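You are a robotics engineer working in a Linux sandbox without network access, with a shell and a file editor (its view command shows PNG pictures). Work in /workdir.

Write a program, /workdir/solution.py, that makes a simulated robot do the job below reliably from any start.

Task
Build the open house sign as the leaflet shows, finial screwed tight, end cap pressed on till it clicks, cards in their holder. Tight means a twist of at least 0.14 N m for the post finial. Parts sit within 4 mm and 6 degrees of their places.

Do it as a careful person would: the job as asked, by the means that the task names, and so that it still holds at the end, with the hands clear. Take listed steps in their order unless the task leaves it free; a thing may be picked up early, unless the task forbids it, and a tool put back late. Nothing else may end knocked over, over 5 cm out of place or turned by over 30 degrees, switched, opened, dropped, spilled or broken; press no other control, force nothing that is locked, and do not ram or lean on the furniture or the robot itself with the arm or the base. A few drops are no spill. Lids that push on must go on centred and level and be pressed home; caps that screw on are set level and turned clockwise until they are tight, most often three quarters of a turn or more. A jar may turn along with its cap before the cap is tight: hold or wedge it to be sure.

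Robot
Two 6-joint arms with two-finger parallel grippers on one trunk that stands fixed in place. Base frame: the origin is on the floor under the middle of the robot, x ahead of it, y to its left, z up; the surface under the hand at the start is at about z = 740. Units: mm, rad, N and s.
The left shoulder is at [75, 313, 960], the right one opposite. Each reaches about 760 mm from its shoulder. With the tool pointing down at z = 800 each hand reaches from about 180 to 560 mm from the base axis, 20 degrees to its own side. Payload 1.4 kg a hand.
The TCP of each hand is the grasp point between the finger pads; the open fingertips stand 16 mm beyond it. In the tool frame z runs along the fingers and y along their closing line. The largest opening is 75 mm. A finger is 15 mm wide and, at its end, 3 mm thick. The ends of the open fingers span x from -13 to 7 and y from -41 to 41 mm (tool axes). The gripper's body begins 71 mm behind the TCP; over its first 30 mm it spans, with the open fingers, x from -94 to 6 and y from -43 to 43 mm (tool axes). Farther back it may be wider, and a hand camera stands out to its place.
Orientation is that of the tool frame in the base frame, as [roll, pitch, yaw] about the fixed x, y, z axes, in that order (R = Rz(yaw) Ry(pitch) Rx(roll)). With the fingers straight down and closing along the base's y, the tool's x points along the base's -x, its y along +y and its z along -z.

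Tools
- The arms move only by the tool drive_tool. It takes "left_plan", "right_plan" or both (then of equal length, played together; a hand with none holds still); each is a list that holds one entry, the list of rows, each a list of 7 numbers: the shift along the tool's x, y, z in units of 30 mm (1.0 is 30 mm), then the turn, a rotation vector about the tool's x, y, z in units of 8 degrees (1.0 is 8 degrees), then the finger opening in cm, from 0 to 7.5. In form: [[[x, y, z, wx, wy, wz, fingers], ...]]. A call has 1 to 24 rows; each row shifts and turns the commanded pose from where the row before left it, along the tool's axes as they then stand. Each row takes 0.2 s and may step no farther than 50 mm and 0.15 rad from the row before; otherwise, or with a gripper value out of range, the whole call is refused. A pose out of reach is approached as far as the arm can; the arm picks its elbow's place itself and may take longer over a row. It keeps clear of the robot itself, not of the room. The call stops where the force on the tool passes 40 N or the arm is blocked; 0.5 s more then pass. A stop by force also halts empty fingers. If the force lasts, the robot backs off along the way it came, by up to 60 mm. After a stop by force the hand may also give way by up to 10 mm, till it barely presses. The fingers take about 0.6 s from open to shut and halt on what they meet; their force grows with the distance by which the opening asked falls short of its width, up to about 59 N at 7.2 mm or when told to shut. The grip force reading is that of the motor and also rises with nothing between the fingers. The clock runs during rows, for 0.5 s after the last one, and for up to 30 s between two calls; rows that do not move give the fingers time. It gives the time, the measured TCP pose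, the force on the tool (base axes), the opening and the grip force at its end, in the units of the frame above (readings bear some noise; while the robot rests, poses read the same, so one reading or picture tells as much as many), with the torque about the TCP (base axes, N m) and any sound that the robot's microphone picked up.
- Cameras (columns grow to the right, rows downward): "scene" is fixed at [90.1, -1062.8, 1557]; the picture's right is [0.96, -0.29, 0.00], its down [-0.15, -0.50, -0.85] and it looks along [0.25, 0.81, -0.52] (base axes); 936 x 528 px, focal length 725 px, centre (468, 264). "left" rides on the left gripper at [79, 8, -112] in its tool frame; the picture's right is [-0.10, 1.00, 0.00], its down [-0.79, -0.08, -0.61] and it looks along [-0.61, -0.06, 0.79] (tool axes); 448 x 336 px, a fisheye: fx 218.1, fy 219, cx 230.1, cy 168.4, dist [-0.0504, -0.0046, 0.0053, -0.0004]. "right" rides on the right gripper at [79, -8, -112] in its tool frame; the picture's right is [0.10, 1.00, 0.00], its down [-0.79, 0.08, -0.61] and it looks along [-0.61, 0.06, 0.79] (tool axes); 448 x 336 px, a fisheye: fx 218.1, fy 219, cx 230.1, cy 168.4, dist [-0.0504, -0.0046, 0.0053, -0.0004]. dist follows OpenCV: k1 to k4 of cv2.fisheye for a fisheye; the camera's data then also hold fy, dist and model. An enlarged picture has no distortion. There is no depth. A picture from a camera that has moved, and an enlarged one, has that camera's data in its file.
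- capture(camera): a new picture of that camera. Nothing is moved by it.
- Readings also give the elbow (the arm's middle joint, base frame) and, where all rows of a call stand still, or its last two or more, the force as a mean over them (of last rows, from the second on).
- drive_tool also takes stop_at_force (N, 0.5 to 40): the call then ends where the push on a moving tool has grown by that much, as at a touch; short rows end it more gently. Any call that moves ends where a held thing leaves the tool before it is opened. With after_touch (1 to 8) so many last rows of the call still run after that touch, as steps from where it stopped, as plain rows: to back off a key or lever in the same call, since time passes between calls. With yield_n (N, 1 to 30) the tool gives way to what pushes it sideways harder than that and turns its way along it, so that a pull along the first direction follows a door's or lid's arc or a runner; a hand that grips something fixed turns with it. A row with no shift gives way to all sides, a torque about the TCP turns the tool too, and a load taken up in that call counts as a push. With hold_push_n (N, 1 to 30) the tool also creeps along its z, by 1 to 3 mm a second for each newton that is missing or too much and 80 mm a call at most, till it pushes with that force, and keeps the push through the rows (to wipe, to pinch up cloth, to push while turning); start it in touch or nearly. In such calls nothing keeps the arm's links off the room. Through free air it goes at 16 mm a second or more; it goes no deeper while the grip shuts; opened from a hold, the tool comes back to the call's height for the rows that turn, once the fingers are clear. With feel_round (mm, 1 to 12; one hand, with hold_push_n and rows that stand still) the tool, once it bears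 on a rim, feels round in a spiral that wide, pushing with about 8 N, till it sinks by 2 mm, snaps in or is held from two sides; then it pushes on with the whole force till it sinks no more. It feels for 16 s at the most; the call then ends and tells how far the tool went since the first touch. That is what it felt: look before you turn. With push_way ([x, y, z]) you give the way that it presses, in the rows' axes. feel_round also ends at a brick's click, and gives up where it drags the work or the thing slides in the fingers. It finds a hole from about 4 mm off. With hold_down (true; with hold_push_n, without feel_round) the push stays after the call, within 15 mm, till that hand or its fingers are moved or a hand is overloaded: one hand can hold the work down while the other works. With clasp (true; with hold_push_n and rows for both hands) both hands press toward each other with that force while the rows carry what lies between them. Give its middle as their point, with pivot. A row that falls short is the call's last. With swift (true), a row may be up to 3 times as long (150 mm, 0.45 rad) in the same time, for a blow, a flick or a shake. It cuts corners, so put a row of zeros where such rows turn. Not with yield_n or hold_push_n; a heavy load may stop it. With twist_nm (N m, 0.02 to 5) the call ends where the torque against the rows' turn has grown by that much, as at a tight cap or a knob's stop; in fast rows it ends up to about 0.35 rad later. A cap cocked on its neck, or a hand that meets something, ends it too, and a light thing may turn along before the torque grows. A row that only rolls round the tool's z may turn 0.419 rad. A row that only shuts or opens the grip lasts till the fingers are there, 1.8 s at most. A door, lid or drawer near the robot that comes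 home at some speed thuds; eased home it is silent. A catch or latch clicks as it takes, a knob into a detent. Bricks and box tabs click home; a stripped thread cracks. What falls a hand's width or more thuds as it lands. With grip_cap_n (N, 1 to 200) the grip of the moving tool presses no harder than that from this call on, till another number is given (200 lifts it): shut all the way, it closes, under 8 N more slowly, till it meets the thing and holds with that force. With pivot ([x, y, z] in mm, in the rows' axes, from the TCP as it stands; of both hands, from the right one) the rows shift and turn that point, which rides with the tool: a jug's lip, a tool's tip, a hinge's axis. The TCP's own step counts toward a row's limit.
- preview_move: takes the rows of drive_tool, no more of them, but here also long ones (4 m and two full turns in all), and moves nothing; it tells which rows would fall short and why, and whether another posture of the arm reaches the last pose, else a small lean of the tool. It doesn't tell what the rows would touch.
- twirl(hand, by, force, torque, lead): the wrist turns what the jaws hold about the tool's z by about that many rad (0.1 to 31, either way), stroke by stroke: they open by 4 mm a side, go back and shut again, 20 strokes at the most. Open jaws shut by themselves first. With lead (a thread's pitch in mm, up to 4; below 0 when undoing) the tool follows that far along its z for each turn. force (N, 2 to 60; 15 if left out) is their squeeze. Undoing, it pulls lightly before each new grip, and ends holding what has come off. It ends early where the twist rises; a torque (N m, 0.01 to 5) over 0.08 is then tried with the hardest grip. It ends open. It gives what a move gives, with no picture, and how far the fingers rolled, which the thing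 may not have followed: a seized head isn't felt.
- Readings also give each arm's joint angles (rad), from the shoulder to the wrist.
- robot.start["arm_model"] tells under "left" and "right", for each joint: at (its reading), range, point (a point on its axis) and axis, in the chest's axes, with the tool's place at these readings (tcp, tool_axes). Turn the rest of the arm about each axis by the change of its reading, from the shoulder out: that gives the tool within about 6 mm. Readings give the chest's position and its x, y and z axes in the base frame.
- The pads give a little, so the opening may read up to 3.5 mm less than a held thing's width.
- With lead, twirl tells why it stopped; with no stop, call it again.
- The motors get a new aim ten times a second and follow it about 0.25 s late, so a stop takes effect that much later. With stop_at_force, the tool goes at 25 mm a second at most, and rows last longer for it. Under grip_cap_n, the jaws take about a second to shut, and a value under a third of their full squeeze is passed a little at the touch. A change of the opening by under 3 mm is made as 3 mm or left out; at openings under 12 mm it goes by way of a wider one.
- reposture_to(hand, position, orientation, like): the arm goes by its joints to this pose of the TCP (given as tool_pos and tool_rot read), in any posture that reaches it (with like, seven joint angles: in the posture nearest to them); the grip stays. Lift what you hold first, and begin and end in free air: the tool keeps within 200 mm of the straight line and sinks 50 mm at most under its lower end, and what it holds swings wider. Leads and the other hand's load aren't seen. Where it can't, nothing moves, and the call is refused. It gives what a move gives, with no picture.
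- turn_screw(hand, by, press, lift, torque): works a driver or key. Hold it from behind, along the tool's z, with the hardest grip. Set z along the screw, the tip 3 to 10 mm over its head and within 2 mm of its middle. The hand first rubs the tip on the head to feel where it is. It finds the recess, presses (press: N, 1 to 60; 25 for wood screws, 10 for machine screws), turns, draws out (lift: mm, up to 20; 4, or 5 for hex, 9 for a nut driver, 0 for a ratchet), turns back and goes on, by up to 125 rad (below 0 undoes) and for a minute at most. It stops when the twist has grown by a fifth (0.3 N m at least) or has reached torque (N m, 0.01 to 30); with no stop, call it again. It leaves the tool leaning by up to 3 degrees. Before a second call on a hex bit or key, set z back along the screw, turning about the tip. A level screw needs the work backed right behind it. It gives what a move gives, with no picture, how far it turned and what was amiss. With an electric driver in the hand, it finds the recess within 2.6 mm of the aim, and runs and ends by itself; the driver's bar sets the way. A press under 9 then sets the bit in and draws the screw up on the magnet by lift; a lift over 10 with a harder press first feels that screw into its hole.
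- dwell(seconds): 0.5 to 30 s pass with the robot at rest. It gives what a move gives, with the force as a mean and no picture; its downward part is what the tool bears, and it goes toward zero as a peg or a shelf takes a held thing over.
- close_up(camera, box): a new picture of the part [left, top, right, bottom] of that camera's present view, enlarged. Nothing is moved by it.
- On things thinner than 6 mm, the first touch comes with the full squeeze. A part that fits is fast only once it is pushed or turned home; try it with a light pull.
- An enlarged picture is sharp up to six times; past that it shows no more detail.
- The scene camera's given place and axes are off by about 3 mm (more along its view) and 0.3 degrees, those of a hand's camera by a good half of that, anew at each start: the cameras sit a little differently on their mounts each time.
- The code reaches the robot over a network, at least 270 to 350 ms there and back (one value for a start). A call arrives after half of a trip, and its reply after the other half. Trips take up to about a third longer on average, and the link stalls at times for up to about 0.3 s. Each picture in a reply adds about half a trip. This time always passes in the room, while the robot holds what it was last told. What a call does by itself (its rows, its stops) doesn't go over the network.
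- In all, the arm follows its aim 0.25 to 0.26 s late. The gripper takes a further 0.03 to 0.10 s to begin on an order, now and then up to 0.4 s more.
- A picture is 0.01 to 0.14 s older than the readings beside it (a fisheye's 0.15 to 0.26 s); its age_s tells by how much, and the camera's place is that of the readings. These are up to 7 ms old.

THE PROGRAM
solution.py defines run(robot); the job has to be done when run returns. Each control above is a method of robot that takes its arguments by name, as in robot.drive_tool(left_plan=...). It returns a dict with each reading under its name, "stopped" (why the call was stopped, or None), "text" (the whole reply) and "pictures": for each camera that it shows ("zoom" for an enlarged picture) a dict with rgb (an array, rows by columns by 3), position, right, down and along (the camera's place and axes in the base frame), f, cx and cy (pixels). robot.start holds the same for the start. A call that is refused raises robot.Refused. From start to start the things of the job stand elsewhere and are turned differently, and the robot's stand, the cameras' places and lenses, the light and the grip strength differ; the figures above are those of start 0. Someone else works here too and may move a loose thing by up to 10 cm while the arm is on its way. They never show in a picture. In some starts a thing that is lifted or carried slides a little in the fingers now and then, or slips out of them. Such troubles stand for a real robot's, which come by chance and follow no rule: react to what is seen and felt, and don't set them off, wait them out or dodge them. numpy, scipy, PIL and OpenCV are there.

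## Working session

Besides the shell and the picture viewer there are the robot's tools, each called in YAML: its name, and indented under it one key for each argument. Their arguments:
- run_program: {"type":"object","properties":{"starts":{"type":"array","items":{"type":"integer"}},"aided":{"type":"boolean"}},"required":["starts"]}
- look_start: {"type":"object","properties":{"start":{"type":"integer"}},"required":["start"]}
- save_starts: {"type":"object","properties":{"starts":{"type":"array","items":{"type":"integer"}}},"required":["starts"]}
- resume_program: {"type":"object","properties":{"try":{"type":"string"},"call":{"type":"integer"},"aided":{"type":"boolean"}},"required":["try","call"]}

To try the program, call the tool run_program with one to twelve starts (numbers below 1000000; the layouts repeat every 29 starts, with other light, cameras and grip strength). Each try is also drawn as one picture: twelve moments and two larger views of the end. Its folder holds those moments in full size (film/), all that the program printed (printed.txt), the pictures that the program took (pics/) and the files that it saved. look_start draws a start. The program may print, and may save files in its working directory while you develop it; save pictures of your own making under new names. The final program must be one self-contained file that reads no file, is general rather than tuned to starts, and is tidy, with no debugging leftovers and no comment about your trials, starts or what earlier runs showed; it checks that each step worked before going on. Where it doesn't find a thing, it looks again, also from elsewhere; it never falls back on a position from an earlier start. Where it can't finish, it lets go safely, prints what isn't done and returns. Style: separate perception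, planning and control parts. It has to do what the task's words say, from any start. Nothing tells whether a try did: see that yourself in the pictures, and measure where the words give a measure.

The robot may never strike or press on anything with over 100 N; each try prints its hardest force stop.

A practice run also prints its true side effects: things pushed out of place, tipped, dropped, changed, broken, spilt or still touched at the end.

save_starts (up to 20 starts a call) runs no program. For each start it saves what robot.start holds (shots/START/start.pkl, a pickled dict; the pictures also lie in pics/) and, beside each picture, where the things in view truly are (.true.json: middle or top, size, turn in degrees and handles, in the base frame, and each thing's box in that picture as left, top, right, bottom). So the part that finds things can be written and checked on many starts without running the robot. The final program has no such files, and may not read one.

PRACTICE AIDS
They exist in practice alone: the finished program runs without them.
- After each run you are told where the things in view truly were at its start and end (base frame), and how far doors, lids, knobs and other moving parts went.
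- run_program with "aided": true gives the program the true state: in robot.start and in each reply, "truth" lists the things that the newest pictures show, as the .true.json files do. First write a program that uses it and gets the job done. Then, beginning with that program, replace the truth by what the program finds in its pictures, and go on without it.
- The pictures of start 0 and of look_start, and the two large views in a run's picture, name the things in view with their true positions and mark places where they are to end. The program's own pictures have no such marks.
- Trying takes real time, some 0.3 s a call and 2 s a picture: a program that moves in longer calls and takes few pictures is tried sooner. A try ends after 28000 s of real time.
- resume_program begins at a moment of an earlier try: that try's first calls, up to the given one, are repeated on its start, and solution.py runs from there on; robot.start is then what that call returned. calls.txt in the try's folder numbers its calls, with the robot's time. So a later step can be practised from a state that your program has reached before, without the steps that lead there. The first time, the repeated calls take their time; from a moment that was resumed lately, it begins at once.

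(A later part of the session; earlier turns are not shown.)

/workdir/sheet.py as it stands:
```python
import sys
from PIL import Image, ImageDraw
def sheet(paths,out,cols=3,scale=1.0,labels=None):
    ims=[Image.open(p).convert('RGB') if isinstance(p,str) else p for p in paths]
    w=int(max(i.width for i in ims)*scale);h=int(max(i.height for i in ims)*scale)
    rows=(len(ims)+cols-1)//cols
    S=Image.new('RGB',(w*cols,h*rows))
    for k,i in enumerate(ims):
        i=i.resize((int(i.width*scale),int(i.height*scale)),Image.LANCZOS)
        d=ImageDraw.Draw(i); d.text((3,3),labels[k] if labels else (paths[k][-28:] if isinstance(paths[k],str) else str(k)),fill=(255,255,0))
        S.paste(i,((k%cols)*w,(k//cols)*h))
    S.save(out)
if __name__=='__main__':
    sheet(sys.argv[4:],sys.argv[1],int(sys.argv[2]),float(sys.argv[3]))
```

```bash
cd /workdir; ls runs; cat runs/004*/printed.txt; head runs/004*/calls.txt
```

```text
002_start0
003_start5
004_start0
0.66 [0, 0, 0, 0, 0, 0, 7.5] 1 1.4 [270.9, -47.1, 996.5] [3.14, 0.009, -3.135] [0.0, 0.2, 0.5] [0.785, 0.335, 0.0, 1.365, 1.435, 1.576, 0.778] None []
time_s: 1.4
left_tool_pos: [229.2, 493.5, 962.5]
left_tool_rot: [3.14, -0.012, -3.131]
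left_contact_force: [0.2, 0.1, 0.5]
left_mean force: [-0.35, -0.06, -0.2]
left_torque: [-0.02, -0.01, 0.02]
left_finger_gap: 75.0
left_grip_force: 0.1
left_joint angles: [-0.733, 0.072, 0.0, 1.824, 1.255, 1.58, -0.723]
left_elbow: [89.0, 325.9, 1223.0]
right_tool_pos: [270.9, -47.1, 996.5]
right_tool_rot: [3.14, 0.009, -3.135]
right_contact_force: [0.0, 0.2, 0.5]
right_mean force: [-0.53, -0.4, -0.41]
right_torque: [0.04, 0.01, 0.01]
right_finger_gap: 75.0
right_grip_force: 0.1
right_joint angles: [0.785, 0.335, 0.0, 1.365, 1.435, 1.576, 0.778]
right_elbow: [135.9, -224.0, 1209.1]
right joints allow a turn about the tool's z of: [1.222, -2.967]
chest position: [-0.0, -0.1, 960.1]
chest axes: [[1.0, 0.0, 0.0], [0.0, 1.0, 0.0], [0.0, 0.0, 1.0]]
dict_keys(['stopped', 'text', 'time_s', 'left_tool_pos', 'left_tool_rot', 'left_contact_force', 'left_mean force', 'left_torque', 'left_finger_gap', 'left_grip_force', 'left_joint angles', 'left_elbow', 'right_tool_pos', 'right_tool_rot', 'right_contact_force', 'right_mean force', 'right_torque', 'right_finger_gap', 'right_grip_force', 'right_joint angles', 'right_elbow', "right joints allow a turn about the tool's z of", 'chest position', 'chest axes', 'truth', 'pictures'])
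0.78 [-1, 0, 0, 0, 0, 0, 7.5] 3 2.8 [342.0, -45.6, 995.5] [3.133, 0.023, 3.136] [-3.5, -4.0, -2.7] [0.665, 0.564, 0.0, 1.031, 1.524, 1.578, 0.67] None []
time_s: 2.8
left_tool_pos: [229.3, 493.4, 962.5]
left_tool_rot: [3.14, -0.012, -3.133]
left_contact_force: [-0.1, 0.0, -1.3]
left_torque: [-0.02, 0.01, 0.01]
left_finger_gap: 75.0
left_grip_force: 0.0
left_joint angles: [-0.731, 0.072, 0.0, 1.824, 1.255, 1.58, -0.723]
left_elbow: [89.0, 325.9, 1223.0]
right_tool_pos: [342.0, -45.6, 995.5]
right_tool_rot: [3.133, 0.023, 3.136]
right_contact_force: [-3.5, -4.0, -2.7]
right_torque: [0.03, 0.0, -0.03]
right_finger_gap: 75.0
right_grip_force: 0.1
right_joint angles: [0.665, 0.564, 0.0, 1.031, 1.524, 1.578, 0.67]
right_elbow: [187.0, -200.1, 1182.9]
right hand out of reach, approached as far as the arm can: row 3 (row 3: joint 4 at its end (1 is at the shoulder); short by 21.0 mm and 0.0 rad)
right joints allow a turn about the tool's z of: [1.396, -0.175]
chest position: [-0.0, -0.1, 960.1]
chest axes: [[1.0, 0.0, 0.0], [0.0, 1.0, 0.0], [0.0, 0.0, 1.0]]
0.52 [0, 0, 0, 0, 0, 0, 7.5] 1 3.9 [341.4, -46.4, 995.6] [3.135, 0.019, 3.14] [-4.8, -2.9, -2.7] [0.665, 0.565, 0.0, 1.03, 1.527, 1.578, 0.667] None []
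0.51 [0, 0, 0, 0, 0, 0, 7.5] 1 4.9 [341.4, -46.4, 995.6] [3.135, 0.019, 3.14] [-4.9, -3.2, -2.3] [0.665, 0.565, 0.0, 1.03, 1.527, 1.578, 0.667] None []
0.50 [-0.03333333333333333, 0, 0, 0, 0, 0, 7.5] 1 5.9 [341.6, -46.6, 995.4] [3.136, 0.019, 3.14] [-3.9, -4.4, -3.3] [0.663, 0.567, 0.0, 1.03, 1.527, 1.578, 0.665] None []
0.71 [-0.03333333333333333, 0, 0, 0, 0, 0, 7.5] 1 6.9 [342.8, -46.9, 995.3] [3.135, 0.019, 3.14] [-5.1, -3.7, -1.8] [0.661, 0.569, 0.0, 1.026, 1.527, 1.578, 0.663] None []
0.48 [-0.03333333333333333, 0, 0, 0, 0, 0, 7.5] 1 7.9 [343.1, -46.8, 995.1] [3.135, 0.019, 3.14] [-4.3, -3.4, -2.5] [0.661, 0.571, 0.0, 1.025, 1.527, 1.578, 0.663] None []
0.49 [-0.03333333333333333, 0, 0, 0, 0, 0, 7.5] 1 9.0 [344.6, -46.7, 995.0] [3.135, 0.019, 3.14] [-5.6, -2.7, -2.3] [0.66, 0.576, 0.0, 1.018, 1.529, 1.578, 0.661] None []
0.48 [-0.03333333333333333, 0, 0, 0, 0, 0, 7.5] 1 10.0 [345.6, -46.6, 994.7] [3.135, 0.019, 3.14] [-4.8, -3.7, -2.7] [0.658, 0.579, 0.0, 1.012, 1.531, 1.578, 0.66] None []
0.51 [-0.03333333333333333, 0, 0, 0, 0, 0, 7.5] 1 11.1 [345.6, -47.7, 994.1] [3.136, 0.017, 3.14] [2.0, 2.1, 1.1] [0.656, 0.579, 0.0, 1.016, 1.529, 1.578, 0.656] None []
0.72 [-0.03333333333333333, 0, 0, 0, 0, 0, 7.5] 1 12.1 [345.8, -47.8, 994.2] [3.136, 0.019, 3.141] [-2.9, -2.7, -2.4] [0.656, 0.579, 0.0, 1.014, 1.529, 1.578, 0.656] None []
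0.50 [-0.03333333333333333, 0, 0, 0, 0, 0, 7.5] 1 13.1 [347.4, -47.9, 994.8] [3.133, 0.021, 3.14] [-4.2, -3.6, -2.2] [0.653, 0.581, 0.0, 1.009, 1.531, 1.578, 0.654] None []
0.47 [-0.03333333333333333, 0, 0, 0, 0, 0, 7.5] 1 14.2 [347.5, -47.8, 994.6] [3.135, 0.021, 3.14] [-4.8, -3.2, -2.4] [0.653, 0.581, 0.0, 1.009, 1.529, 1.578, 0.654] None []
0.47 [-0.03333333333333333, 0, 0, 0, 0, 0, 7.5] 1 15.2 [348.0, -47.4, 994.2] [3.133, 0.021, -3.141] [-4.6, -2.7, -1.6] [0.653, 0.585, 0.0, 1.005, 1.529, 1.578, 0.653] None []
0.47 [0.03333333333333333, 0, 0, 0, 0, 0, 7.5] 1 16.2 [348.1, -47.3, 994.1] [3.133, 0.021, -3.141] [-5.0, -2.5, -2.7] [0.653, 0.586, 0.0, 1.004, 1.531, 1.578, 0.653] None []
0.69 [0.03333333333333333, 0, 0, 0, 0, 0, 7.5] 1 17.2 [347.5, -47.3, 994.2] [3.135, 0.021, -3.141] [2.4, 2.5, 0.4] [0.654, 0.585, 0.0, 1.007, 1.529, 1.578, 0.653] None []
0.46 [0.03333333333333333, 0, 0, 0, 0, 0, 7.5] 1 18.2 [346.4, -47.5, 993.2] [3.137, 0.017, -3.14] [3.5, 2.0, 2.0] [0.654, 0.583, 0.0, 1.012, 1.529, 1.578, 0.653] None []
0.46 [0.03333333333333333, 0, 0, 0, 0, 0, 7.5] 1 19.3 [346.4, -47.5, 993.2] [3.137, 0.017, -3.14] [4.0, 3.0, 1.9] [0.654, 0.583, 0.0, 1.012, 1.529, 1.578, 0.653] None []
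0.43 [0.03333333333333333, 0, 0, 0, 0, 0, 7.5] 1 20.3 [344.9, -48.5, 992.6] [3.14, 0.014, -3.14] [4.6, 3.6, 1.2] [0.656, 0.579, 0.0, 1.021, 1.529, 1.578, 0.653] None []
0.49 [0.03333333333333333, 0, 0, 0, 0, 0, 7.5] 1 21.3 [343.5, -48.4, 993.2] [3.14, 0.014, -3.138] [5.2, 3.5, 2.5] [0.658, 0.576, 0.0, 1.025, 1.529, 1.578, 0.654] None []
0.72 [0.03333333333333333, 0, 0, 0, 0, 0, 7.5] 1 22.4 [343.2, -47.8, 993.4] [3.14, 0.014, -3.135] [3.3, 2.0, 1.1] [0.66, 0.576, 0.0, 1.025, 1.529, 1.578, 0.654] None []
0.50 [0.03333333333333333, 0, 0, 0, 0, 0, 7.5] 1 23.4 [342.9, -47.7, 993.2] [3.14, 0.012, -3.135] [0.9, 0.0, -1.2] [0.661, 0.576, 0.0, 1.025, 1.531, 1.578, 0.654] None []
0.49 [0.03333333333333333, 0, 0, 0, 0, 0, 7.5] 1 24.4 [342.8, -47.4, 993.5] [3.14, 0.014, -3.135] [-0.7, -1.0, -1.9] [0.661, 0.576, 0.0, 1.023, 1.531, 1.578, 0.654] None []
0.47 [0.03333333333333333, 0, 0, 0, 0, 0, 7.5] 1 25.4 [342.0, -47.4, 993.9] [3.14, 0.014, -3.133] [5.4, 3.8, 1.9] [0.663, 0.572, 0.0, 1.026, 1.531, 1.578, 0.654] None []
0.49 [0, 0, -0.03333333333333333, 0, 0, 0, 7.5] 1 26.5 [342.0, -47.4, 993.8] [3.14, 0.014, -3.133] [4.7, 2.6, 2.2] [0.663, 0.572, 0.0, 1.026, 1.531, 1.578, 0.654] None []
0.69 [0, 0, -0.03333333333333333, 0, 0, 0, 7.5] 1 27.5 [341.3, -47.0, 994.1] [3.14, 0.013, -3.131] [2.0, 2.0, -0.3] [0.665, 0.572, 0.0, 1.026, 1.531, 1.578, 0.654] None []
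0.48 [0, 0, -0.03333333333333333, 0, 0, 0, 7.5] 1 28.6 [341.5, -47.4, 994.6] [3.14, 0.014, -3.132] [0.3, -0.8, -1.5] [0.663, 0.572, 0.0, 1.025, 1.534, 1.578, 0.654] None []
0.46 [0, 0, -0.03333333333333333, 0, 0, 0, 7.5] 1 29.6 [340.7, -48.3, 996.2] [3.138, 0.014, -3.132] [4.2, 3.0, 1.9] [0.661, 0.565, 0.0, 1.03, 1.532, 1.576, 0.654] None []
0.45 [0, 0, -0.03333333333333333, 0, 0, 0, 7.5] 1 30.7 [339.6, -48.5, 996.6] [3.138, 0.014, -3.131] [4.4, 3.7, 2.2] [0.663, 0.562, 0.0, 1.035, 1.532, 1.576, 0.654] None []
0.45 [0, 0, -0.03333333333333333, 0, 0, 0, 7.5] 1 31.7 [339.6, -48.7, 996.9] [3.138, 0.014, -3.132] [2.7, 0.7, -1.2] [0.663, 0.56, 0.0, 1.033, 1.534, 1.576, 0.654] None []
0.68 [0, 0, -0.03333333333333333, 0, 0, 0, 7.5] 1 32.7 [339.5, -48.7, 996.9] [3.138, 0.014, -3.132] [1.4, 1.0, 0.0] [0.663, 0.56, 0.0, 1.033, 1.534, 1.576, 0.654] None []
0.46 [0, 0, -0.03333333333333333, 0, 0, 0, 7.5] 1 33.7 [339.5, -48.7, 996.9] [3.138, 0.014, -3.132] [0.7, 0.9, -0.5] [0.663, 0.56, 0.0, 1.033, 1.534, 1.576, 0.654] None []
0.50 [0, 0, -0.03333333333333333, 0, 0, 0, 7.5] 1 34.8 [340.6, -47.4, 999.1] [3.133, 0.021, -3.131] [1.1, 0.9, -0.3] [0.665, 0.562, 0.0, 1.021, 1.538, 1.576, 0.654] None []
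0.46 [0, 0, -0.03333333333333333, 0, 0, 0, 7.5] 1 35.9 [337.9, -50.0, 999.5] [3.136, 0.016, -3.133] [4.9, 3.1, 2.0] [0.663, 0.548, 0.0, 1.042, 1.534, 1.576, 0.654] None []
0.44 [0, 0, 0.03333333333333333, 0, 0, 0, 7.5] 1 36.9 [338.2, -49.9, 999.1] [3.135, 0.018, -3.133] [4.9, 2.8, 1.9] [0.663, 0.548, 0.0, 1.044, 1.532, 1.576, 0.654] None []
0.71 [0, 0, 0.03333333333333333, 0, 0, 0, 7.5] 1 37.9 [338.4, -49.6, 999.0] [3.135, 0.018, -3.133] [-2.1, -1.6, -2.1] [0.663, 0.55, 0.0, 1.042, 1.532, 1.576, 0.654] None []
0.49 [0, 0, 0.03333333333333333, 0, 0, 0, 7.5] 1 38.9 [338.4, -49.6, 998.9] [3.135, 0.018, -3.133] [1.1, 0.3, 0.6] [0.663, 0.55, 0.0, 1.042, 1.532, 1.576, 0.654] None []
0.47 [0, 0, 0.03333333333333333, 0, 0, 0, 7.5] 1 40.0 [338.9, -50.0, 998.8] [3.135, 0.018, -3.134] [-2.9, -2.4, -2.9] [0.661, 0.55, 0.0, 1.042, 1.532, 1.576, 0.654] None []
0.47 [0, 0, 0.03333333333333333, 0, 0, 0, 7.5] 1 41.0 [338.9, -50.0, 996.7] [3.136, 0.016, -3.133] [2.5, 1.9, 2.5] [0.661, 0.55, 0.0, 1.052, 1.524, 1.576, 0.654] None []
0.46 [0, 0, 0.03333333333333333, 0, 0, 0, 7.5] 1 42.0 [339.9, -49.6, 996.2] [3.135, 0.017, -3.135] [1.8, 0.7, 1.5] [0.661, 0.55, 0.0, 1.052, 1.52, 1.576, 0.654] None []
0.70 [0, 0, 0.03333333333333333, 0, 0, 0, 7.5] 1 43.1 [339.7, -48.1, 995.9] [3.135, 0.019, -3.131] [0.8, 0.1, 1.6] [0.665, 0.553, 0.0, 1.047, 1.52, 1.578, 0.654] None []
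0.49 [0, 0, 0.03333333333333333, 0, 0, 0, 7.5] 1 44.1 [339.2, -49.5, 994.3] [3.138, 0.014, -3.133] [1.7, 1.0, 2.3] [0.663, 0.553, 0.0, 1.056, 1.52, 1.578, 0.654] None []
0.55 [0, 0, 0.03333333333333333, 0, 0, 0, 7.5] 1 45.2 [338.9, -49.1, 993.8] [3.138, 0.014, -3.131] [2.2, 1.8, 1.3] [0.665, 0.553, 0.0, 1.058, 1.517, 1.578, 0.654] None []
0.49 [0, 0, 0.03333333333333333, 0, 0, 0, 7.5] 1 46.2 [339.0, -49.1, 992.3] [3.14, 0.014, -3.133] [1.7, 1.6, 0.7] [0.663, 0.553, 0.0, 1.065, 1.511, 1.578, 0.654] None []
0.50 [0, 0, 0.03333333333333333, 0, 0, 0, 7.5] 1 47.3 [338.4, -49.2, 990.4] [3.141, 0.012, -3.131] [3.2, 1.9, 1.7] [0.665, 0.553, 0.0, 1.072, 1.508, 1.578, 0.654] None []
0.70 [0, 0, 0.03333333333333333, 0, 0, 0, 7.5] 1 48.3 [338.7, -48.9, 990.1] [3.14, 0.012, -3.131] [3.5, 2.1, 2.4] [0.665, 0.553, 0.0, 1.073, 1.504, 1.578, 0.654] None []
0.48 [0, 0, 0.03333333333333333, 0, 0, 0, 7.5] 1 49.3 [338.8, -49.0, 988.6] [3.14, 0.012, -3.131] [1.6, 1.4, 0.3] [0.665, 0.553, 0.0, 1.08, 1.499, 1.578, 0.654] None []
0.46 [0, 0, 0.03333333333333333, 0, 0, 0, 7.5] 1 50.3 [338.2, -49.5, 986.1] [-3.14, 0.009, -3.131] [4.5, 2.9, 1.4] [0.665, 0.552, 0.0, 1.093, 1.491, 1.578, 0.654] None []
0.5347700119018555 taken dict_keys(['stopped', 'text', 'taken', 'truth', 'pictures'])
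0.6552515029907227 1.66 times; it has an f, cx and cy of its own {'position': array([ 259.1,  -59.4, 1098.2]), 'right': array([-0.1076,  0.9942, -0.0019]), 'down': array([0.7801, 0.0857, 0.6198]), 'along': array([ 0.6163,  0.0652, -0.7848]), 'f': 362.9, 'cx': 239.3, 'cy': 224.9, 'age_s': 0.196} (448, 448, 3)
0.5585918426513672 0.48 times; it has an f, cx and cy of its own {'position': array([ 259.1,  -59.4, 1098.2]), 'right': array([-0.1076,  0.9942, -0.0019]), 'down': array([0.7801, 0.0857, 0.6198]), 'along': array([ 0.6163,  0.0652, -0.7848]), 'f': 104.4, 'cx': 223.8, 'cy': 223.8, 'age_s': 0.189} (448, 448, 3)
0.5091447830200195 2.20 times; it has an f, cx and cy of its own {'position': array([ 259.1,  -59.4, 1098.2]), 'right': array([-0.1076,  0.9942, -0.0019]), 'down': array([0.7801, 0.0857, 0.6198]), 'along': array([ 0.6163,  0.0652, -0.7848]), 'f': 479.6, 'cx': -162.9, 'cy': 486.1, 'age_s': 0.182} (448, 448, 3)
0.7519855499267578 taken
0.7385444641113281 4.40 times; it has an f, cx and cy of its own
{'stopped': None, 'text': 'right hand would fall short: row 1 (row 1: joint 4 at its end (1 is at the shoulder); short by 276.0 mm and 0.0 rad; no clear posture reaches the last pose from here)', 'right hand would fall short': 'row 1 (row 1: joint 4 at its end (1 is at the shoulder); short by 276.0 mm and 0.0 rad; no clear posture reaches the last pose from here)', 'truth': [{'name': 'sign post', 'centre': [294.0, 145.0, 754.0], 'size': [28.0, 28.0, 211.0], 'yaw': -76.0, 'tilt': 90, 'foot_top_z': [740.0, 768.0]}, {'name': 'sign arm', 'centre': [341.0, -114.0, 754.0], 'size': [28.0, 16.0, 252.0], 'yaw': -79.0, 'tilt': 90, 'foot_top_z': [740.0, 768.0]}, {'name': 'brass locking peg', 'centre': [603.0, -143.0, 760.0], 'size': [16.0, 16.0, 40.0], 'yaw': 43.0, 'tilt': 0, 'foot_top_z':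 [740.0, 780.0]}, {'name': 'hanging sign panel', 'centre': [500.0, 253.0, 806.0], 'size': [130.0, 25.0, 123.0], 'yaw': -104.0, 'tilt': 0, 'foot_top_z': [744.0, 867.0]}, {'name': 'rider strip', 'centre': [466.0, 288.0, 764.0], 'size': [84.0, 5.0, 32.0], 'yaw': -104.0, 'tilt': 0, 'foot_top_z': [748.0, 780.0]}, {'name': 'card holder', 'centre': [449.0, -250.0, 754.0], 'size': [98.0, 26.0, 28.0], 'yaw': 50.0, 'tilt': 0, 'foot_top_z': [740.0, 768.0]}, {'name': 'sales card pack', 'centre': [659.0, 284.0, 765.0], 'size': [89.0, 13.0, 51.0], 'yaw': 125.0, 'tilt': 0, 'foot_top_z': [740.0, 791.0]}, {'name': 'arm end cap', 'centre': [270.0, -227.0, 749.0], 'size': [30.0, 30.0, 19.0], 'yaw': -50.0, 'tilt': 0, 'foot_top_z': [740.0, 759.0]}, {'name': 'post finial', 'centre': [242.0, -68.0, 755.0], 'size': [32.0, 32.0, 42.0], 'yaw': -176.0, 'tilt': 90, 'foot_top_z': [734.0, 776.0]}, {'name': 'sign base', 'centre': [470.0, -25.0, 768.0], 'size': [260.0, 130.0, 56.0], 'yaw': -90.0, 'tilt': 0, 'foot_top_z': [740.0, 796.0]}, {'name': 'sign parts rack', 'centre': [460.0, 263.0, 749.0], 'size': [160.0, 130.0, 18.0], 'yaw': -104.0, 'tilt': 0, 'foot_top_z': [740.0, 758.0]}], 'pictures': {}}
time_s: 54.7
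left_tool_pos: [229.3, 493.5, 962.5]
left_tool_rot: [3.14, -0.012, -3.133]
left_contact_force: [-0.6, -0.4, -0.2]
left_mean force: [-0.42, -0.15, -0.31]
left_torque: [0.0, 0.0, -0.01]
left_finger_gap: 75.0
left_grip_force: 0.1
left_joint angles: [-0.731, 0.072, 0.0, 1.824, 1.255, 1.58, -0.723]
left_elbow: [89.0, 325.9, 1223.0]
right_tool_pos: [338.4, -49.4, 986.1]
right_tool_rot: [3.141, 0.01, -3.131]
right_contact_force: [4.7, 4.5, 1.4]
right_mean force: [4.74, 3.33, 1.56]
right_torque: [-0.05, -0.01, 0.03]
right_finger_gap: 75.0
right_grip_force: 0.1
right_joint angles: [0.665, 0.552, 0.0, 1.093, 1.491, 1.578, 0.654]
right_elbow: [185.0, -201.9, 1184.8]
chest position: [-0.0, -0.1, 960.1]
chest axes: [[1.0, 0.0, 0.0], [0.0, 1.0, 0.0], [0.0, 0.0, 1.0]]
1 1.4 s drive_tool
2 2.8 s drive_tool
3 3.9 s drive_tool
4 4.9 s drive_tool
5 5.9 s drive_tool
6 6.9 s drive_tool
7 7.9 s drive_tool
8 9.0 s drive_tool
9 10.0 s drive_tool
10 11.1 s drive_tool
```

```bash
cd /workdir; ls runs/004*/pics; python3 sheet.py v/a.png 4 1 $(ls runs/004*/pics/*.png | grep -v 000_ | head -4)
```

```text
000_left.json
000_left.png
000_right.json
000_right.png
000_scene.json
000_scene.png
058_right.json
058_right.png
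059_zoom.json
059_zoom.png
060_zoom.json
060_zoom.png
061_zoom.json
061_zoom.png
062_scene.json
062_scene.png
063_zoom.json
063_zoom.png
```

View /workdir/v/a.png

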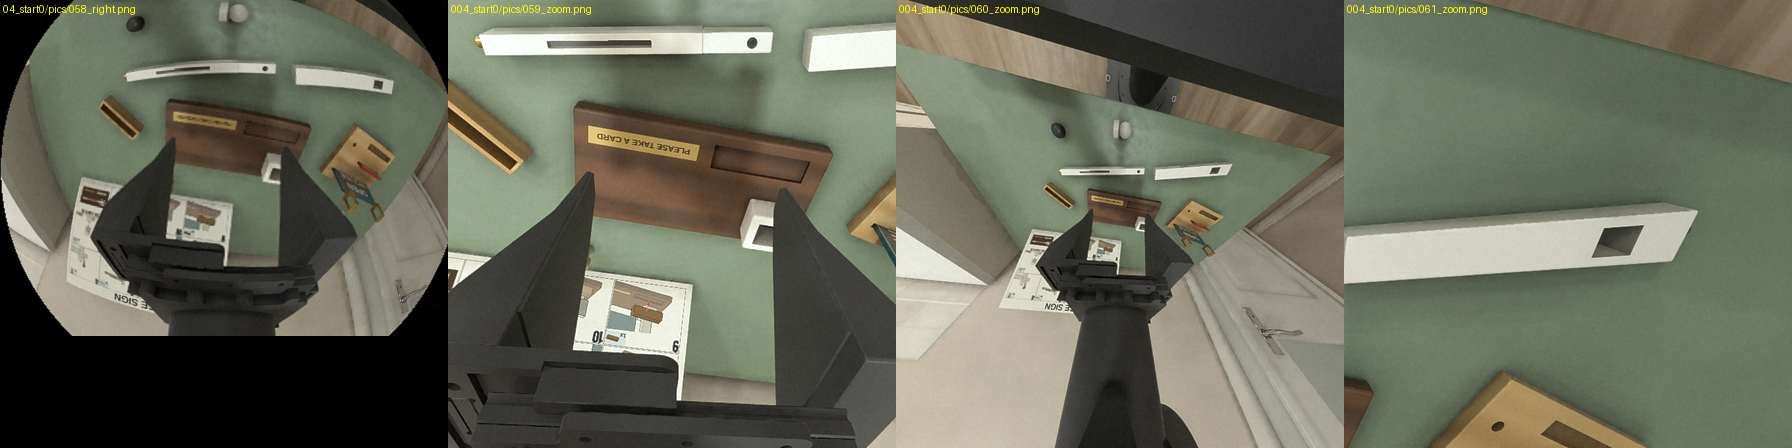

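```bash
cd /workdir; python3 - <<'EOF'
import pickle,numpy as np
from scipy.spatial.transform import Rotation as Ro
np.set_printoptions(precision=3,suppress=True,linewidth=170)
for side in ['left','right']:
  out=[]
  for i in range(15):
    s=pickle.load(open(f'shots/{i}/start.pkl','rb'))
    m=s['arm_model'][side]
    idx=[0,1,3,4,5,6]
    q=np.array(m['at'])[idx];P=np.array(m['point'])[idx];A=np.array(m['axis'])[idx]
    tcp=np.array(m['tcp']);Rt=np.array(m['tool_axes']).T
    q0=np.array([0,0,np.pi/2,0,np.pi/2,0])
    P=P.copy();A=A/np.linalg.norm(A,axis=1)[:,None]
    for j in range(6):
        R=Ro.from_rotvec(A[j]*(q0[j]-q[j])).as_matrix()
        for k in range(j+1,6):
            P[k]=R@(P[k]-P[j])+P[j];A[k]=R@A[k]
        tcp=R@(tcp-P[j])+P[j];Rt=R@Rt
    out.append(np.vstack([P,A,tcp,Rt]))
  out=np.array(out);print(side);print(np.hstack([out.mean(0),out.std(0)]))
EOF
python3 -c "import numpy,scipy,cv2;print(numpy.__version__,scipy.__version__,cv2.__version__)"; pip list 2>/dev/null; which gcc g++ cc
```

```text
left
[[ 60.    300.    -40.9     0.      0.      0.   ]
 [ 79.998 299.985  -0.      0.038   0.03    0.   ]
 [ 79.997 299.974 263.99    0.023   0.027   0.024]
 [324.995 299.983 324.001   0.035   0.028   0.034]
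 [399.019 299.998 363.506   0.045   0.027   0.054]
 [434.299 299.997 324.007   0.035   0.026   0.061]
 [  0.      0.     -1.      0.      0.      0.   ]
 [  0.      1.      0.      0.      0.      0.   ]
 [  0.      1.     -0.      0.      0.      0.   ]
 [  0.      1.     -0.      0.      0.      0.   ]
 [  0.      0.      1.      0.      0.      0.   ]
 [ -1.     -0.      0.      0.      0.      0.   ]
 [565.29  299.998 279.992   0.046   0.046   0.049]
 [ -0.     -0.      1.      0.      0.      0.   ]
 [ -0.      1.      0.      0.      0.      0.   ]
 [ -1.     -0.     -0.      0.      0.      0.   ]]
right
[[  60.    -300.     -40.9      0.       0.       0.   ]
 [  80.004 -299.967   -0.       0.03     0.03     0.   ]
 [  80.009 -299.972  264.001    0.029    0.031    0.022]
 [ 325.005 -299.978  323.985    0.025    0.03     0.027]
 [ 399.    -299.997  363.487    0.05     0.03     0.031]
 [ 434.309 -300.025  323.98     0.025    0.032    0.039]
 [   0.       0.       1.       0.       0.       0.   ]
 [   0.       1.       0.       0.       0.       0.   ]
 [   0.       1.       0.       0.       0.       0.   ]
 [   0.       1.       0.       0.       0.       0.   ]
 [  -0.       0.      -1.       0.       0.       0.   ]
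 [   1.      -0.      -0.       0.       0.       0.   ]
 [ 565.296 -300.007  279.973    0.046    0.038    0.04 ]
 [  -0.       0.       1.       0.       0.       0.   ]
 [   0.       1.      -0.       0.       0.       0.   ]
 [  -1.       0.      -0.       0.       0.       0.   ]]
2.3.5 1.16.1 4.12.0which: no gcc in (/usr/local/sbin:/usr/local/bin:/usr/sbin:/usr/bin:/sbin:/bin)
which: no g++ in (/usr/local/sbin:/usr/local/bin:/usr/sbin:/usr/bin:/sbin:/bin)
which: no cc in (/usr/local/sbin:/usr/local/bin:/usr/sbin:/usr/bin:/sbin:/bin)
```

```bash
mkdir -p /workdir/src /workdir/exp; cd /workdir; cat > src/00_head.py <<'EOF'
"""Builds the open house sign: post, arm, peg, panel, end cap, rider, finial, holder, cards.

The file has five parts: geometry, models, perception, planning and control, followed by the
steps of the job. Lengths are in mm, angles in rad, forces in N; poses are 4 x 4 matrices.
"""
import itertools

import cv2
import numpy as np
from scipy import ndimage
from scipy.spatial.transform import Rotation

# ======================================================================================
# Geometry
# ======================================================================================

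X, Y, Z = np.eye(3)
DEG = np.pi / 180


def unit(v):
    v = np.asarray(v, float)
    return v / np.maximum(np.linalg.norm(v, axis=-1, keepdims=True), 1e-12)


def norm(v):
    return np.linalg.norm(v, axis=-1)


def dot(a, b):
    return (a * b).sum(-1)


def rot(vector):
    return Rotation.from_rotvec(np.array(vector, float)).as_matrix()


def rotvec(matrix):
    return Rotation.from_matrix(matrix).as_rotvec()


def pose(position=(0, 0, 0), axes=np.eye(3)):
    position, axes = np.asarray(position, float), np.asarray(axes, float)
    out = np.zeros(np.broadcast_shapes(position.shape[:-1], axes.shape[:-2]) + (4, 4))
    out[..., :3, :3], out[..., :3, 3], out[..., 3, 3] = axes, position, 1
    return out


def inv(frame):
    axes = np.swapaxes(frame[..., :3, :3], -1, -2)
    return pose(-(axes @ frame[..., :3, 3:])[..., 0], axes)


def apply(frame, points):
    """Points given in a frame, in the axes in which that frame is given."""
    points = np.asarray(points, float)
    if frame.ndim == 2:
        return points @ frame[:3, :3].T + frame[:3, 3]
    return points @ np.swapaxes(frame[..., :3, :3], -1, -2) + frame[..., None, :3, 3]


def shifted(frame, step):
    return pose(step) @ frame


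def turned(frame, vector, about=None):
    """The frame turned by a rotation vector about a point (its own origin by default)."""
    about = frame[:3, 3] if about is None else np.asarray(about, float)
    return pose(about, rot(vector)) @ pose(-about) @ frame


def nudged(frame, twist):
    return shifted(turned(frame, twist[3:]), twist[:3])


def difference(goal, frame):
    """The twist by which nudged() takes the frame to the goal."""
    return np.r_[goal[:3, 3] - frame[:3, 3], rotvec(goal[:3, :3] @ frame[:3, :3].T)]


def between(start, end, share):
    return nudged(start, share * difference(end, start))


def swing(a, b):
    """The shortest rotation vector that takes direction a to direction b."""
    normal = np.cross(a, b)
    return unit(normal) * np.arctan2(norm(normal), np.dot(a, b))


def wrap(angle):
    return (angle + np.pi) % (2 * np.pi) - np.pi


EOF
cat > src/20_kin.py <<'EOF'
# ======================================================================================
# Models: the robot
# ======================================================================================

SIDES = ("left", "right")
TOOL_HOME = np.array([[0.0, 0, 1], [0, 1, 0], [-1, 0, 0]])


def axis_turns(axis, angles):
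    i, j = (axis + 1) % 3, (axis + 2) % 3
    out = np.zeros(np.shape(angles) + (3, 3))
    out[..., axis, axis] = 1
    out[..., i, i] = out[..., j, j] = np.cos(angles)
    out[..., j, i] = np.sin(angles)
    out[..., i, j] = -out[..., j, i]
    return out


class Kinematics:
    """One arm. Its six angles are zero with the upper arm upright and the tool pointing ahead."""

    AXES = (2, 1, 1, 1, 2, 0)
    LINKS = np.array([[0, 0, 0], [20, 0, 0], [0, 0, 264], [245, 0, 60], [74, 0, 0], [0, 0, 0]], float)
    TOOL = pose((166.3, 0, -44), TOOL_HOME)
    READ_ZERO = np.array([0, 0, np.pi / 2, 0, np.pi / 2, 0])
    READ_INDEX = [0, 1, 3, 4, 5, 6]

    def __init__(self, side, start):
        model = start["arm_model"][side]
        mirror = -1 if side == "left" else 1
        self.signs = np.array([mirror, 1, 1, 1, -mirror, mirror])
        self.origin = np.array(start["chest position"]) + np.array(model["point"][0]) * (1, 1, 0)
        ends = (np.array(model["range"])[self.READ_INDEX].T - self.READ_ZERO) * self.signs
        self.low, self.high = ends.min(0), ends.max(0)

    def frames(self, q):
        """The frames of the six links and of the tool."""
        q = np.asarray(q, float)
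        frame, out = pose(self.origin), []
        for j, axis in enumerate(self.AXES):
            frame = frame @ pose(self.LINKS[j], axis_turns(axis, q[..., j]))
            out.append(frame)
        return out + [frame @ self.TOOL]

    def tool(self, q):
        return self.frames(q)[-1]

    def jacobian(self, q):
        """The tool's twist (shift of the TCP, then turn) for a unit turn of each joint."""
        frames = self.frames(q)
        axes = np.array([f[:3, a] for f, a in zip(frames, self.AXES)])
        levers = np.array([frames[-1][:3, 3] - f[:3, 3] for f in frames[:6]])
        return np.vstack([np.cross(axes, levers).T, axes.T])

    def solve(self, tool):
        """Joint angles for tool poses, and the room left to the nearest limit (below 0: out of reach)."""
        wrist = tool @ inv(self.TOOL)
        at = wrist[..., :3, 3] - self.origin
        yaw = np.arctan2(at[..., 1], at[..., 0])
        axes = axis_turns(2, -yaw) @ wrist[..., :3, :3]
        pitch = np.arctan2(-axes[..., 2, 0], axes[..., 0, 0])
        bend = np.arcsin(np.clip(axes[..., 1, 0], -1, 1))
        roll = np.arctan2(-axes[..., 1, 2], axes[..., 1, 1])
        out = np.hypot(at[..., 0], at[..., 1]) - self.LINKS[1, 0] - self.LINKS[4, 0] * np.cos(pitch)
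        up = at[..., 2] + self.LINKS[4, 0] * np.sin(pitch)
        upper, fore = self.LINKS[2, 2], norm(self.LINKS[3])
        cosine = (out ** 2 + up ** 2 - upper ** 2 - fore ** 2) / (2 * upper * fore)
        fold = np.arccos(np.clip(cosine, -1, 1))
        shoulder = np.arctan2(out, up) - np.arctan2(fore * np.sin(fold), upper + fore * np.cos(fold))
        elbow = fold - np.arctan2(self.LINKS[3, 0], self.LINKS[3, 2])
        q = np.stack([yaw, shoulder, elbow, wrap(pitch - shoulder - elbow), bend, roll], -1)
        room = np.minimum(q - self.low, self.high - q).min(-1)
        return q, np.minimum(room, np.where(cosine < 1, fold - 0.3, 0.7 - cosine))


EOF
cat > exp/simple.py <<'EOF'
import pickle,time
class Simple:
    def __init__(s,robot):
        s.robot=robot; s.r=robot.start; s.k={h:Kinematics(h,robot.start) for h in SIDES}; s.log=[('start',{},robot.start)]; s.gap={h:75 for h in SIDES}
    def call(s,name,**k):
        r=getattr(s.robot,name)(**k); s.log.append((name,k,r))
        if 'left_tool_pos' in r: s.r=r
        return r
    def T(s,h): return pose(s.r[h+'_tool_pos'],Rotation.from_euler('xyz',s.r[h+'_tool_rot']).as_matrix())
    def path(s,h,Ts,T0=None,**k):
        T=s.T(h) if T0 is None else T0; rows=[]
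        for N in Ts:
            d=inv(T)@N; rows.append([float(v) for v in np.r_[d[:3,3]/30,rotvec(d[:3,:3])/(8*DEG),s.gap[h]/10]]); T=N
        for i in range(0,len(rows),24):
            r=s.call('drive_tool',**{h+'_plan':[rows[i:i+24]]},**k)
            if r['stopped'] or 'out of reach' in r['text']: print('!!',r['stopped'],[l for l in r['text'].split('\n') if 'reach' in l])
        return r
    def go(s,h,G):
        k=s.k[h]; q0=k.solve(s.T(h))[0]; q1,room=k.solve(G)
        if room<0: print('unreachable',G[:3,3],q1,room); return False
        for n in range(1,99):
            Ts=k.tool(np.linspace(q0,q1,n+1)); d=np.array([difference(b,a) for a,b in zip(Ts,Ts[1:])])
            if norm(d[:,:3]).max()<40 and norm(d[:,3:]).max()<.13: break
        s.path(h,list(Ts[1:])+[Ts[-1]]); return True
    def zoom(s,cam,P,radius,minw=None):
        c=s.robot.start['pictures'][cam]
        C=pose(c['position'],np.array([c['right'],c['down'],c['along']]).T)
        if cam!='scene':
            st=s.robot.start; C=s.T(cam)@inv(pose(st[cam+'_tool_pos'],Rotation.from_euler('xyz',st[cam+'_tool_rot']).as_matrix()))@C
        p=apply(inv(C),P); H,W=c['rgb'].shape[:2]
        if cam=='scene': uv=p[:2]/p[2]*c['f']; h=max(44,radius/p[2]*c['f']); w=h*W/H
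        else:
            th=np.arctan2(norm(p[:2]),p[2]); uv=unit(p[:2])*th*(1-.05*th*th)*c['f']; w=h=max(30,radius/norm(p)*c['f'])
        u=np.clip(uv[0]+c['cx'],w,W-w);v=np.clip(uv[1]+c['cy'],h,H-h)
        return s.call('close_up',camera=cam,box=[max(0,float(u-w)),max(0,float(v-h)),min(W,float(u+w)),min(H,float(v+h))])
    def save(s): pickle.dump(s.log,open('log.pkl','wb'))
DOWN=np.diag([-1.,1,-1])
EOF
cat > exp/e1.py <<'EOF'
def run(robot):
    s=Simple(robot)
    for h in SIDES: s.go(h,s.k[h].tool([0.5 if h=='left' else 0.0,-0.7,0.3,0.9,0,0]))
    r=s.call('capture',camera='scene')
    for t in r['truth']:
        c=np.array(t['centre']); u=np.array([np.cos(t['yaw']*DEG),np.sin(t['yaw']*DEG),0])
        L=max(t['size'])
        if 'leaflet' in t['name']: continue
        for o in ([0] if L<150 else [-L/4,L/4]):
            s.zoom('scene',c+o*u,30); s.log[-1][1]['what']=t['name']
    s.save()
EOF
cat src/00_head.py src/20_kin.py exp/simple.py exp/e1.py > solution.py
```

```text
(no output)
```

run_program:
  starts: [5,12,4,14,3]
  aided: true

```text
start 5: the program ran to its end; ended at 12 s after 14 calls; force stops 0; side effects: none; picture: runs/005_start5/film.png
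truly, at the start (base frame, mm): sign post middle [327.0, 95.0, 754.0], turned -82.0 degrees; sign arm middle [386.0, -201.0, 754.0], turned -93.0 degrees; brass locking peg middle [321.0, 241.0, 760.0], turned -56.0 degrees; hanging sign panel middle [547.0, 242.0, 806.0], turned -87.0 degrees; rider strip middle [503.0, 265.0, 764.0], turned -87.0 degrees; card holder middle [567.0, -302.0, 754.0], turned 23.0 degrees; sales card pack middle [661.0, 243.0, 765.0], turned 174.0 degrees; arm end cap middle [450.0, -274.0, 749.0], turned -93.0 degrees; post finial middle [301.0, -283.0, 755.0], turned -136.0 degrees; sign parts rack middle [505.0, 239.0, 749.0], turned -87.0 degrees; sign base middle [520.0, -75.0, 768.0], turned -90.0 degrees
truly, at the end (base frame, mm): sign post middle [327.0, 95.0, 754.0], turned -82.0 degrees; sign arm middle [386.0, -201.0, 754.0], turned -93.0 degrees; brass locking peg middle [321.0, 241.0, 760.0], turned -56.0 degrees; hanging sign panel middle [547.0, 242.0, 806.0], turned -87.0 degrees; rider strip middle [503.0, 265.0, 764.0], turned -87.0 degrees; card holder middle [567.0, -302.0, 754.0], turned 23.0 degrees; sales card pack middle [661.0, 243.0, 765.0], turned 174.0 degrees; arm end cap middle [450.0, -274.0, 749.0], turned -93.0 degrees; post finial middle [301.0, -283.0, 755.0], turned -136.0 degrees

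start 12: the program ran to its end; ended at 13 s after 14 calls; force stops 0; side effects: none; picture: runs/005_start12/film.png
truly, at the start (base frame, mm): sign post middle [246.0, 60.0, 754.0], turned -90.0 degrees; sign arm middle [377.0, -198.0, 754.0], turned -91.0 degrees; brass locking peg middle [342.0, 227.0, 760.0], turned -164.0 degrees; hanging sign panel middle [616.0, 179.0, 806.0], turned -103.0 degrees; rider strip middle [581.0, 214.0, 764.0], turned -103.0 degrees; card holder middle [549.0, -297.0, 754.0], turned -113.0 degrees; sales card pack middle [449.0, 231.0, 765.0], turned -73.0 degrees; arm end cap middle [246.0, -290.0, 749.0], turned -5.0 degrees; post finial middle [488.0, -407.0, 755.0], turned -91.0 degrees; sign parts rack middle [575.0, 188.0, 749.0], turned -103.0 degrees; sign base middle [470.0, -75.0, 768.0], turned -90.0 degrees
truly, at the end (base frame, mm): sign post middle [246.0, 60.0, 754.0], turned -90.0 degrees; sign arm middle [377.0, -198.0, 754.0], turned -91.0 degrees; brass locking peg middle [342.0, 227.0, 760.0], turned -164.0 degrees; hanging sign panel middle [616.0, 179.0, 806.0], turned -103.0 degrees; rider strip middle [581.0, 214.0, 764.0], turned -103.0 degrees; card holder middle [549.0, -297.0, 754.0], turned -113.0 degrees; sales card pack middle [449.0, 231.0, 765.0], turned -73.0 degrees; arm end cap middle [246.0, -290.0, 749.0], turned -5.0 degrees; post finial middle [488.0, -407.0, 755.0], turned -91.0 degrees

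start 4: the program ran to its end; ended at 14 s after 14 calls; force stops 0; side effects: none; picture: runs/005_start4/film.png
truly, at the start (base frame, mm): sign post middle [293.0, 71.0, 754.0], turned -59.0 degrees; sign arm middle [339.0, -243.0, 754.0], turned -96.0 degrees; brass locking peg middle [634.0, -91.0, 760.0], turned -130.0 degrees; hanging sign panel middle [542.0, 219.0, 806.0], turned -82.0 degrees; rider strip middle [497.0, 238.0, 764.0], turned -82.0 degrees; card holder middle [269.0, -182.0, 754.0], turned -110.0 degrees; sales card pack middle [640.0, 17.0, 765.0], turned 137.0 degrees; arm end cap middle [401.0, -251.0, 749.0], turned 6.0 degrees; post finial middle [248.0, -82.0, 755.0], turned 154.0 degrees; sign base middle [470.0, -75.0, 768.0], turned -90.0 degrees; sign parts rack middle [501.0, 213.0, 749.0], turned -82.0 degrees
truly, at the end (base frame, mm): sign post middle [293.0, 71.0, 754.0], turned -59.0 degrees; sign arm middle [339.0, -243.0, 754.0], turned -96.0 degrees; brass locking peg middle [634.0, -91.0, 760.0], turned -130.0 degrees; hanging sign panel middle [542.0, 219.0, 806.0], turned -82.0 degrees; rider strip middle [497.0, 238.0, 764.0], turned -82.0 degrees; card holder middle [269.0, -182.0, 754.0], turned -110.0 degrees; sales card pack middle [640.0, 17.0, 765.0], turned 137.0 degrees; arm end cap middle [401.0, -251.0, 749.0], turned 6.0 degrees; post finial middle [248.0, -82.0, 755.0], turned 154.0 degrees

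start 14: the program ran to its end; ended at 12 s after 14 calls; force stops 0; side effects: none; picture: runs/005_start14/film.png
truly, at the start (base frame, mm): sign post middle [363.0, 108.0, 754.0], turned -108.0 degrees; sign arm middle [423.0, -159.0, 754.0], turned -87.0 degrees; brass locking peg middle [636.0, 213.0, 760.0], turned -9.0 degrees; hanging sign panel middle [579.0, 222.0, 806.0], turned -90.0 degrees; rider strip middle [537.0, 248.0, 764.0], turned -90.0 degrees; card holder middle [629.0, -275.0, 754.0], turned -147.0 degrees; sales card pack middle [333.0, 292.0, 765.0], turned -150.0 degrees; arm end cap middle [353.0, -264.0, 749.0], turned -63.0 degrees; post finial middle [507.0, -349.0, 755.0], turned -86.0 degrees; sign parts rack middle [537.0, 222.0, 749.0], turned -90.0 degrees; sign base middle [520.0, -25.0, 768.0], turned -90.0 degrees
truly, at the end (base frame, mm): sign post middle [363.0, 108.0, 754.0], turned -108.0 degrees; sign arm middle [423.0, -159.0, 754.0], turned -87.0 degrees; brass locking peg middle [636.0, 213.0, 760.0], turned -9.0 degrees; hanging sign panel middle [579.0, 222.0, 806.0], turned -90.0 degrees; rider strip middle [537.0, 248.0, 764.0], turned -90.0 degrees; card holder middle [629.0, -275.0, 754.0], turned -147.0 degrees; sales card pack middle [333.0, 292.0, 765.0], turned -150.0 degrees; arm end cap middle [353.0, -264.0, 749.0], turned -63.0 degrees; post finial middle [507.0, -349.0, 755.0], turned -86.0 degrees

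start 3: the program ran to its end; ended at 12 s after 14 calls; force stops 0; side effects: none; picture: runs/005_start3/film.png
truly, at the start (base frame, mm): sign post middle [308.0, 115.0, 754.0], turned -76.0 degrees; sign arm middle [335.0, -188.0, 754.0], turned -94.0 degrees; brass locking peg middle [498.0, 385.0, 760.0], turned 124.0 degrees; hanging sign panel middle [496.0, 221.0, 806.0], turned -78.0 degrees; rider strip middle [450.0, 238.0, 764.0], turned -78.0 degrees; card holder middle [267.0, -99.0, 754.0], turned -95.0 degrees; sales card pack middle [651.0, 265.0, 765.0], turned 27.0 degrees; arm end cap middle [572.0, -108.0, 749.0], turned -145.0 degrees; post finial middle [535.0, -233.0, 755.0], turned -61.0 degrees; sign base middle [470.0, -25.0, 768.0], turned -90.0 degrees; sign parts rack middle [455.0, 212.0, 749.0], turned -78.0 degrees; sign leaflet middle [724.0, -252.0, 873.0], turned -86.0 degrees
truly, at the end (base frame, mm): sign post middle [308.0, 115.0, 754.0], turned -76.0 degrees; sign arm middle [335.0, -188.0, 754.0], turned -94.0 degrees; brass locking peg middle [498.0, 385.0, 760.0], turned 124.0 degrees; hanging sign panel middle [496.0, 221.0, 806.0], turned -78.0 degrees; rider strip middle [450.0, 238.0, 764.0], turned -78.0 degrees; card holder middle [267.0, -99.0, 754.0], turned -95.0 degrees; sales card pack middle [651.0, 265.0, 765.0], turned 27.0 degrees; arm end cap middle [572.0, -108.0, 749.0], turned -145.0 degrees; post finial middle [535.0, -233.0, 755.0], turned -61.0 degrees
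```

```bash
cd /workdir; ls runs runs/005*; df -h . | tail -1
```

```text
runs:
002_start0
003_start5
004_start0
005_start12
005_start14
005_start3
005_start4
005_start5

runs/005_start12:
calls.txt
film
film.png
log.pkl
pics
printed.txt
solution.py

runs/005_start14:
calls.txt
film
film.png
log.pkl
pics
printed.txt
solution.py

runs/005_start3:
calls.txt
film
film.png
log.pkl
pics
printed.txt
solution.py

runs/005_start4:
calls.txt
film
film.png
log.pkl
pics
printed.txt
solution.py

runs/005_start5:
calls.txt
film
film.png
log.pkl
pics
printed.txt
solution.py
/dev/vda        252G  1.6G   80G   2% /
```

```bash
cd /workdir; python3 - <<'EOF'
from sheet import sheet
from PIL import Image
import glob
ims=[]
for s in (12,5):
    for f in sorted(glob.glob(f'runs/005_start{s}/pics/*zoom.png')):
        ims.append(Image.open(f).crop((168,0,768,528)))
sheet(ims,'v/a.png',6,0.55)
EOF
```

```text
(no output)
```

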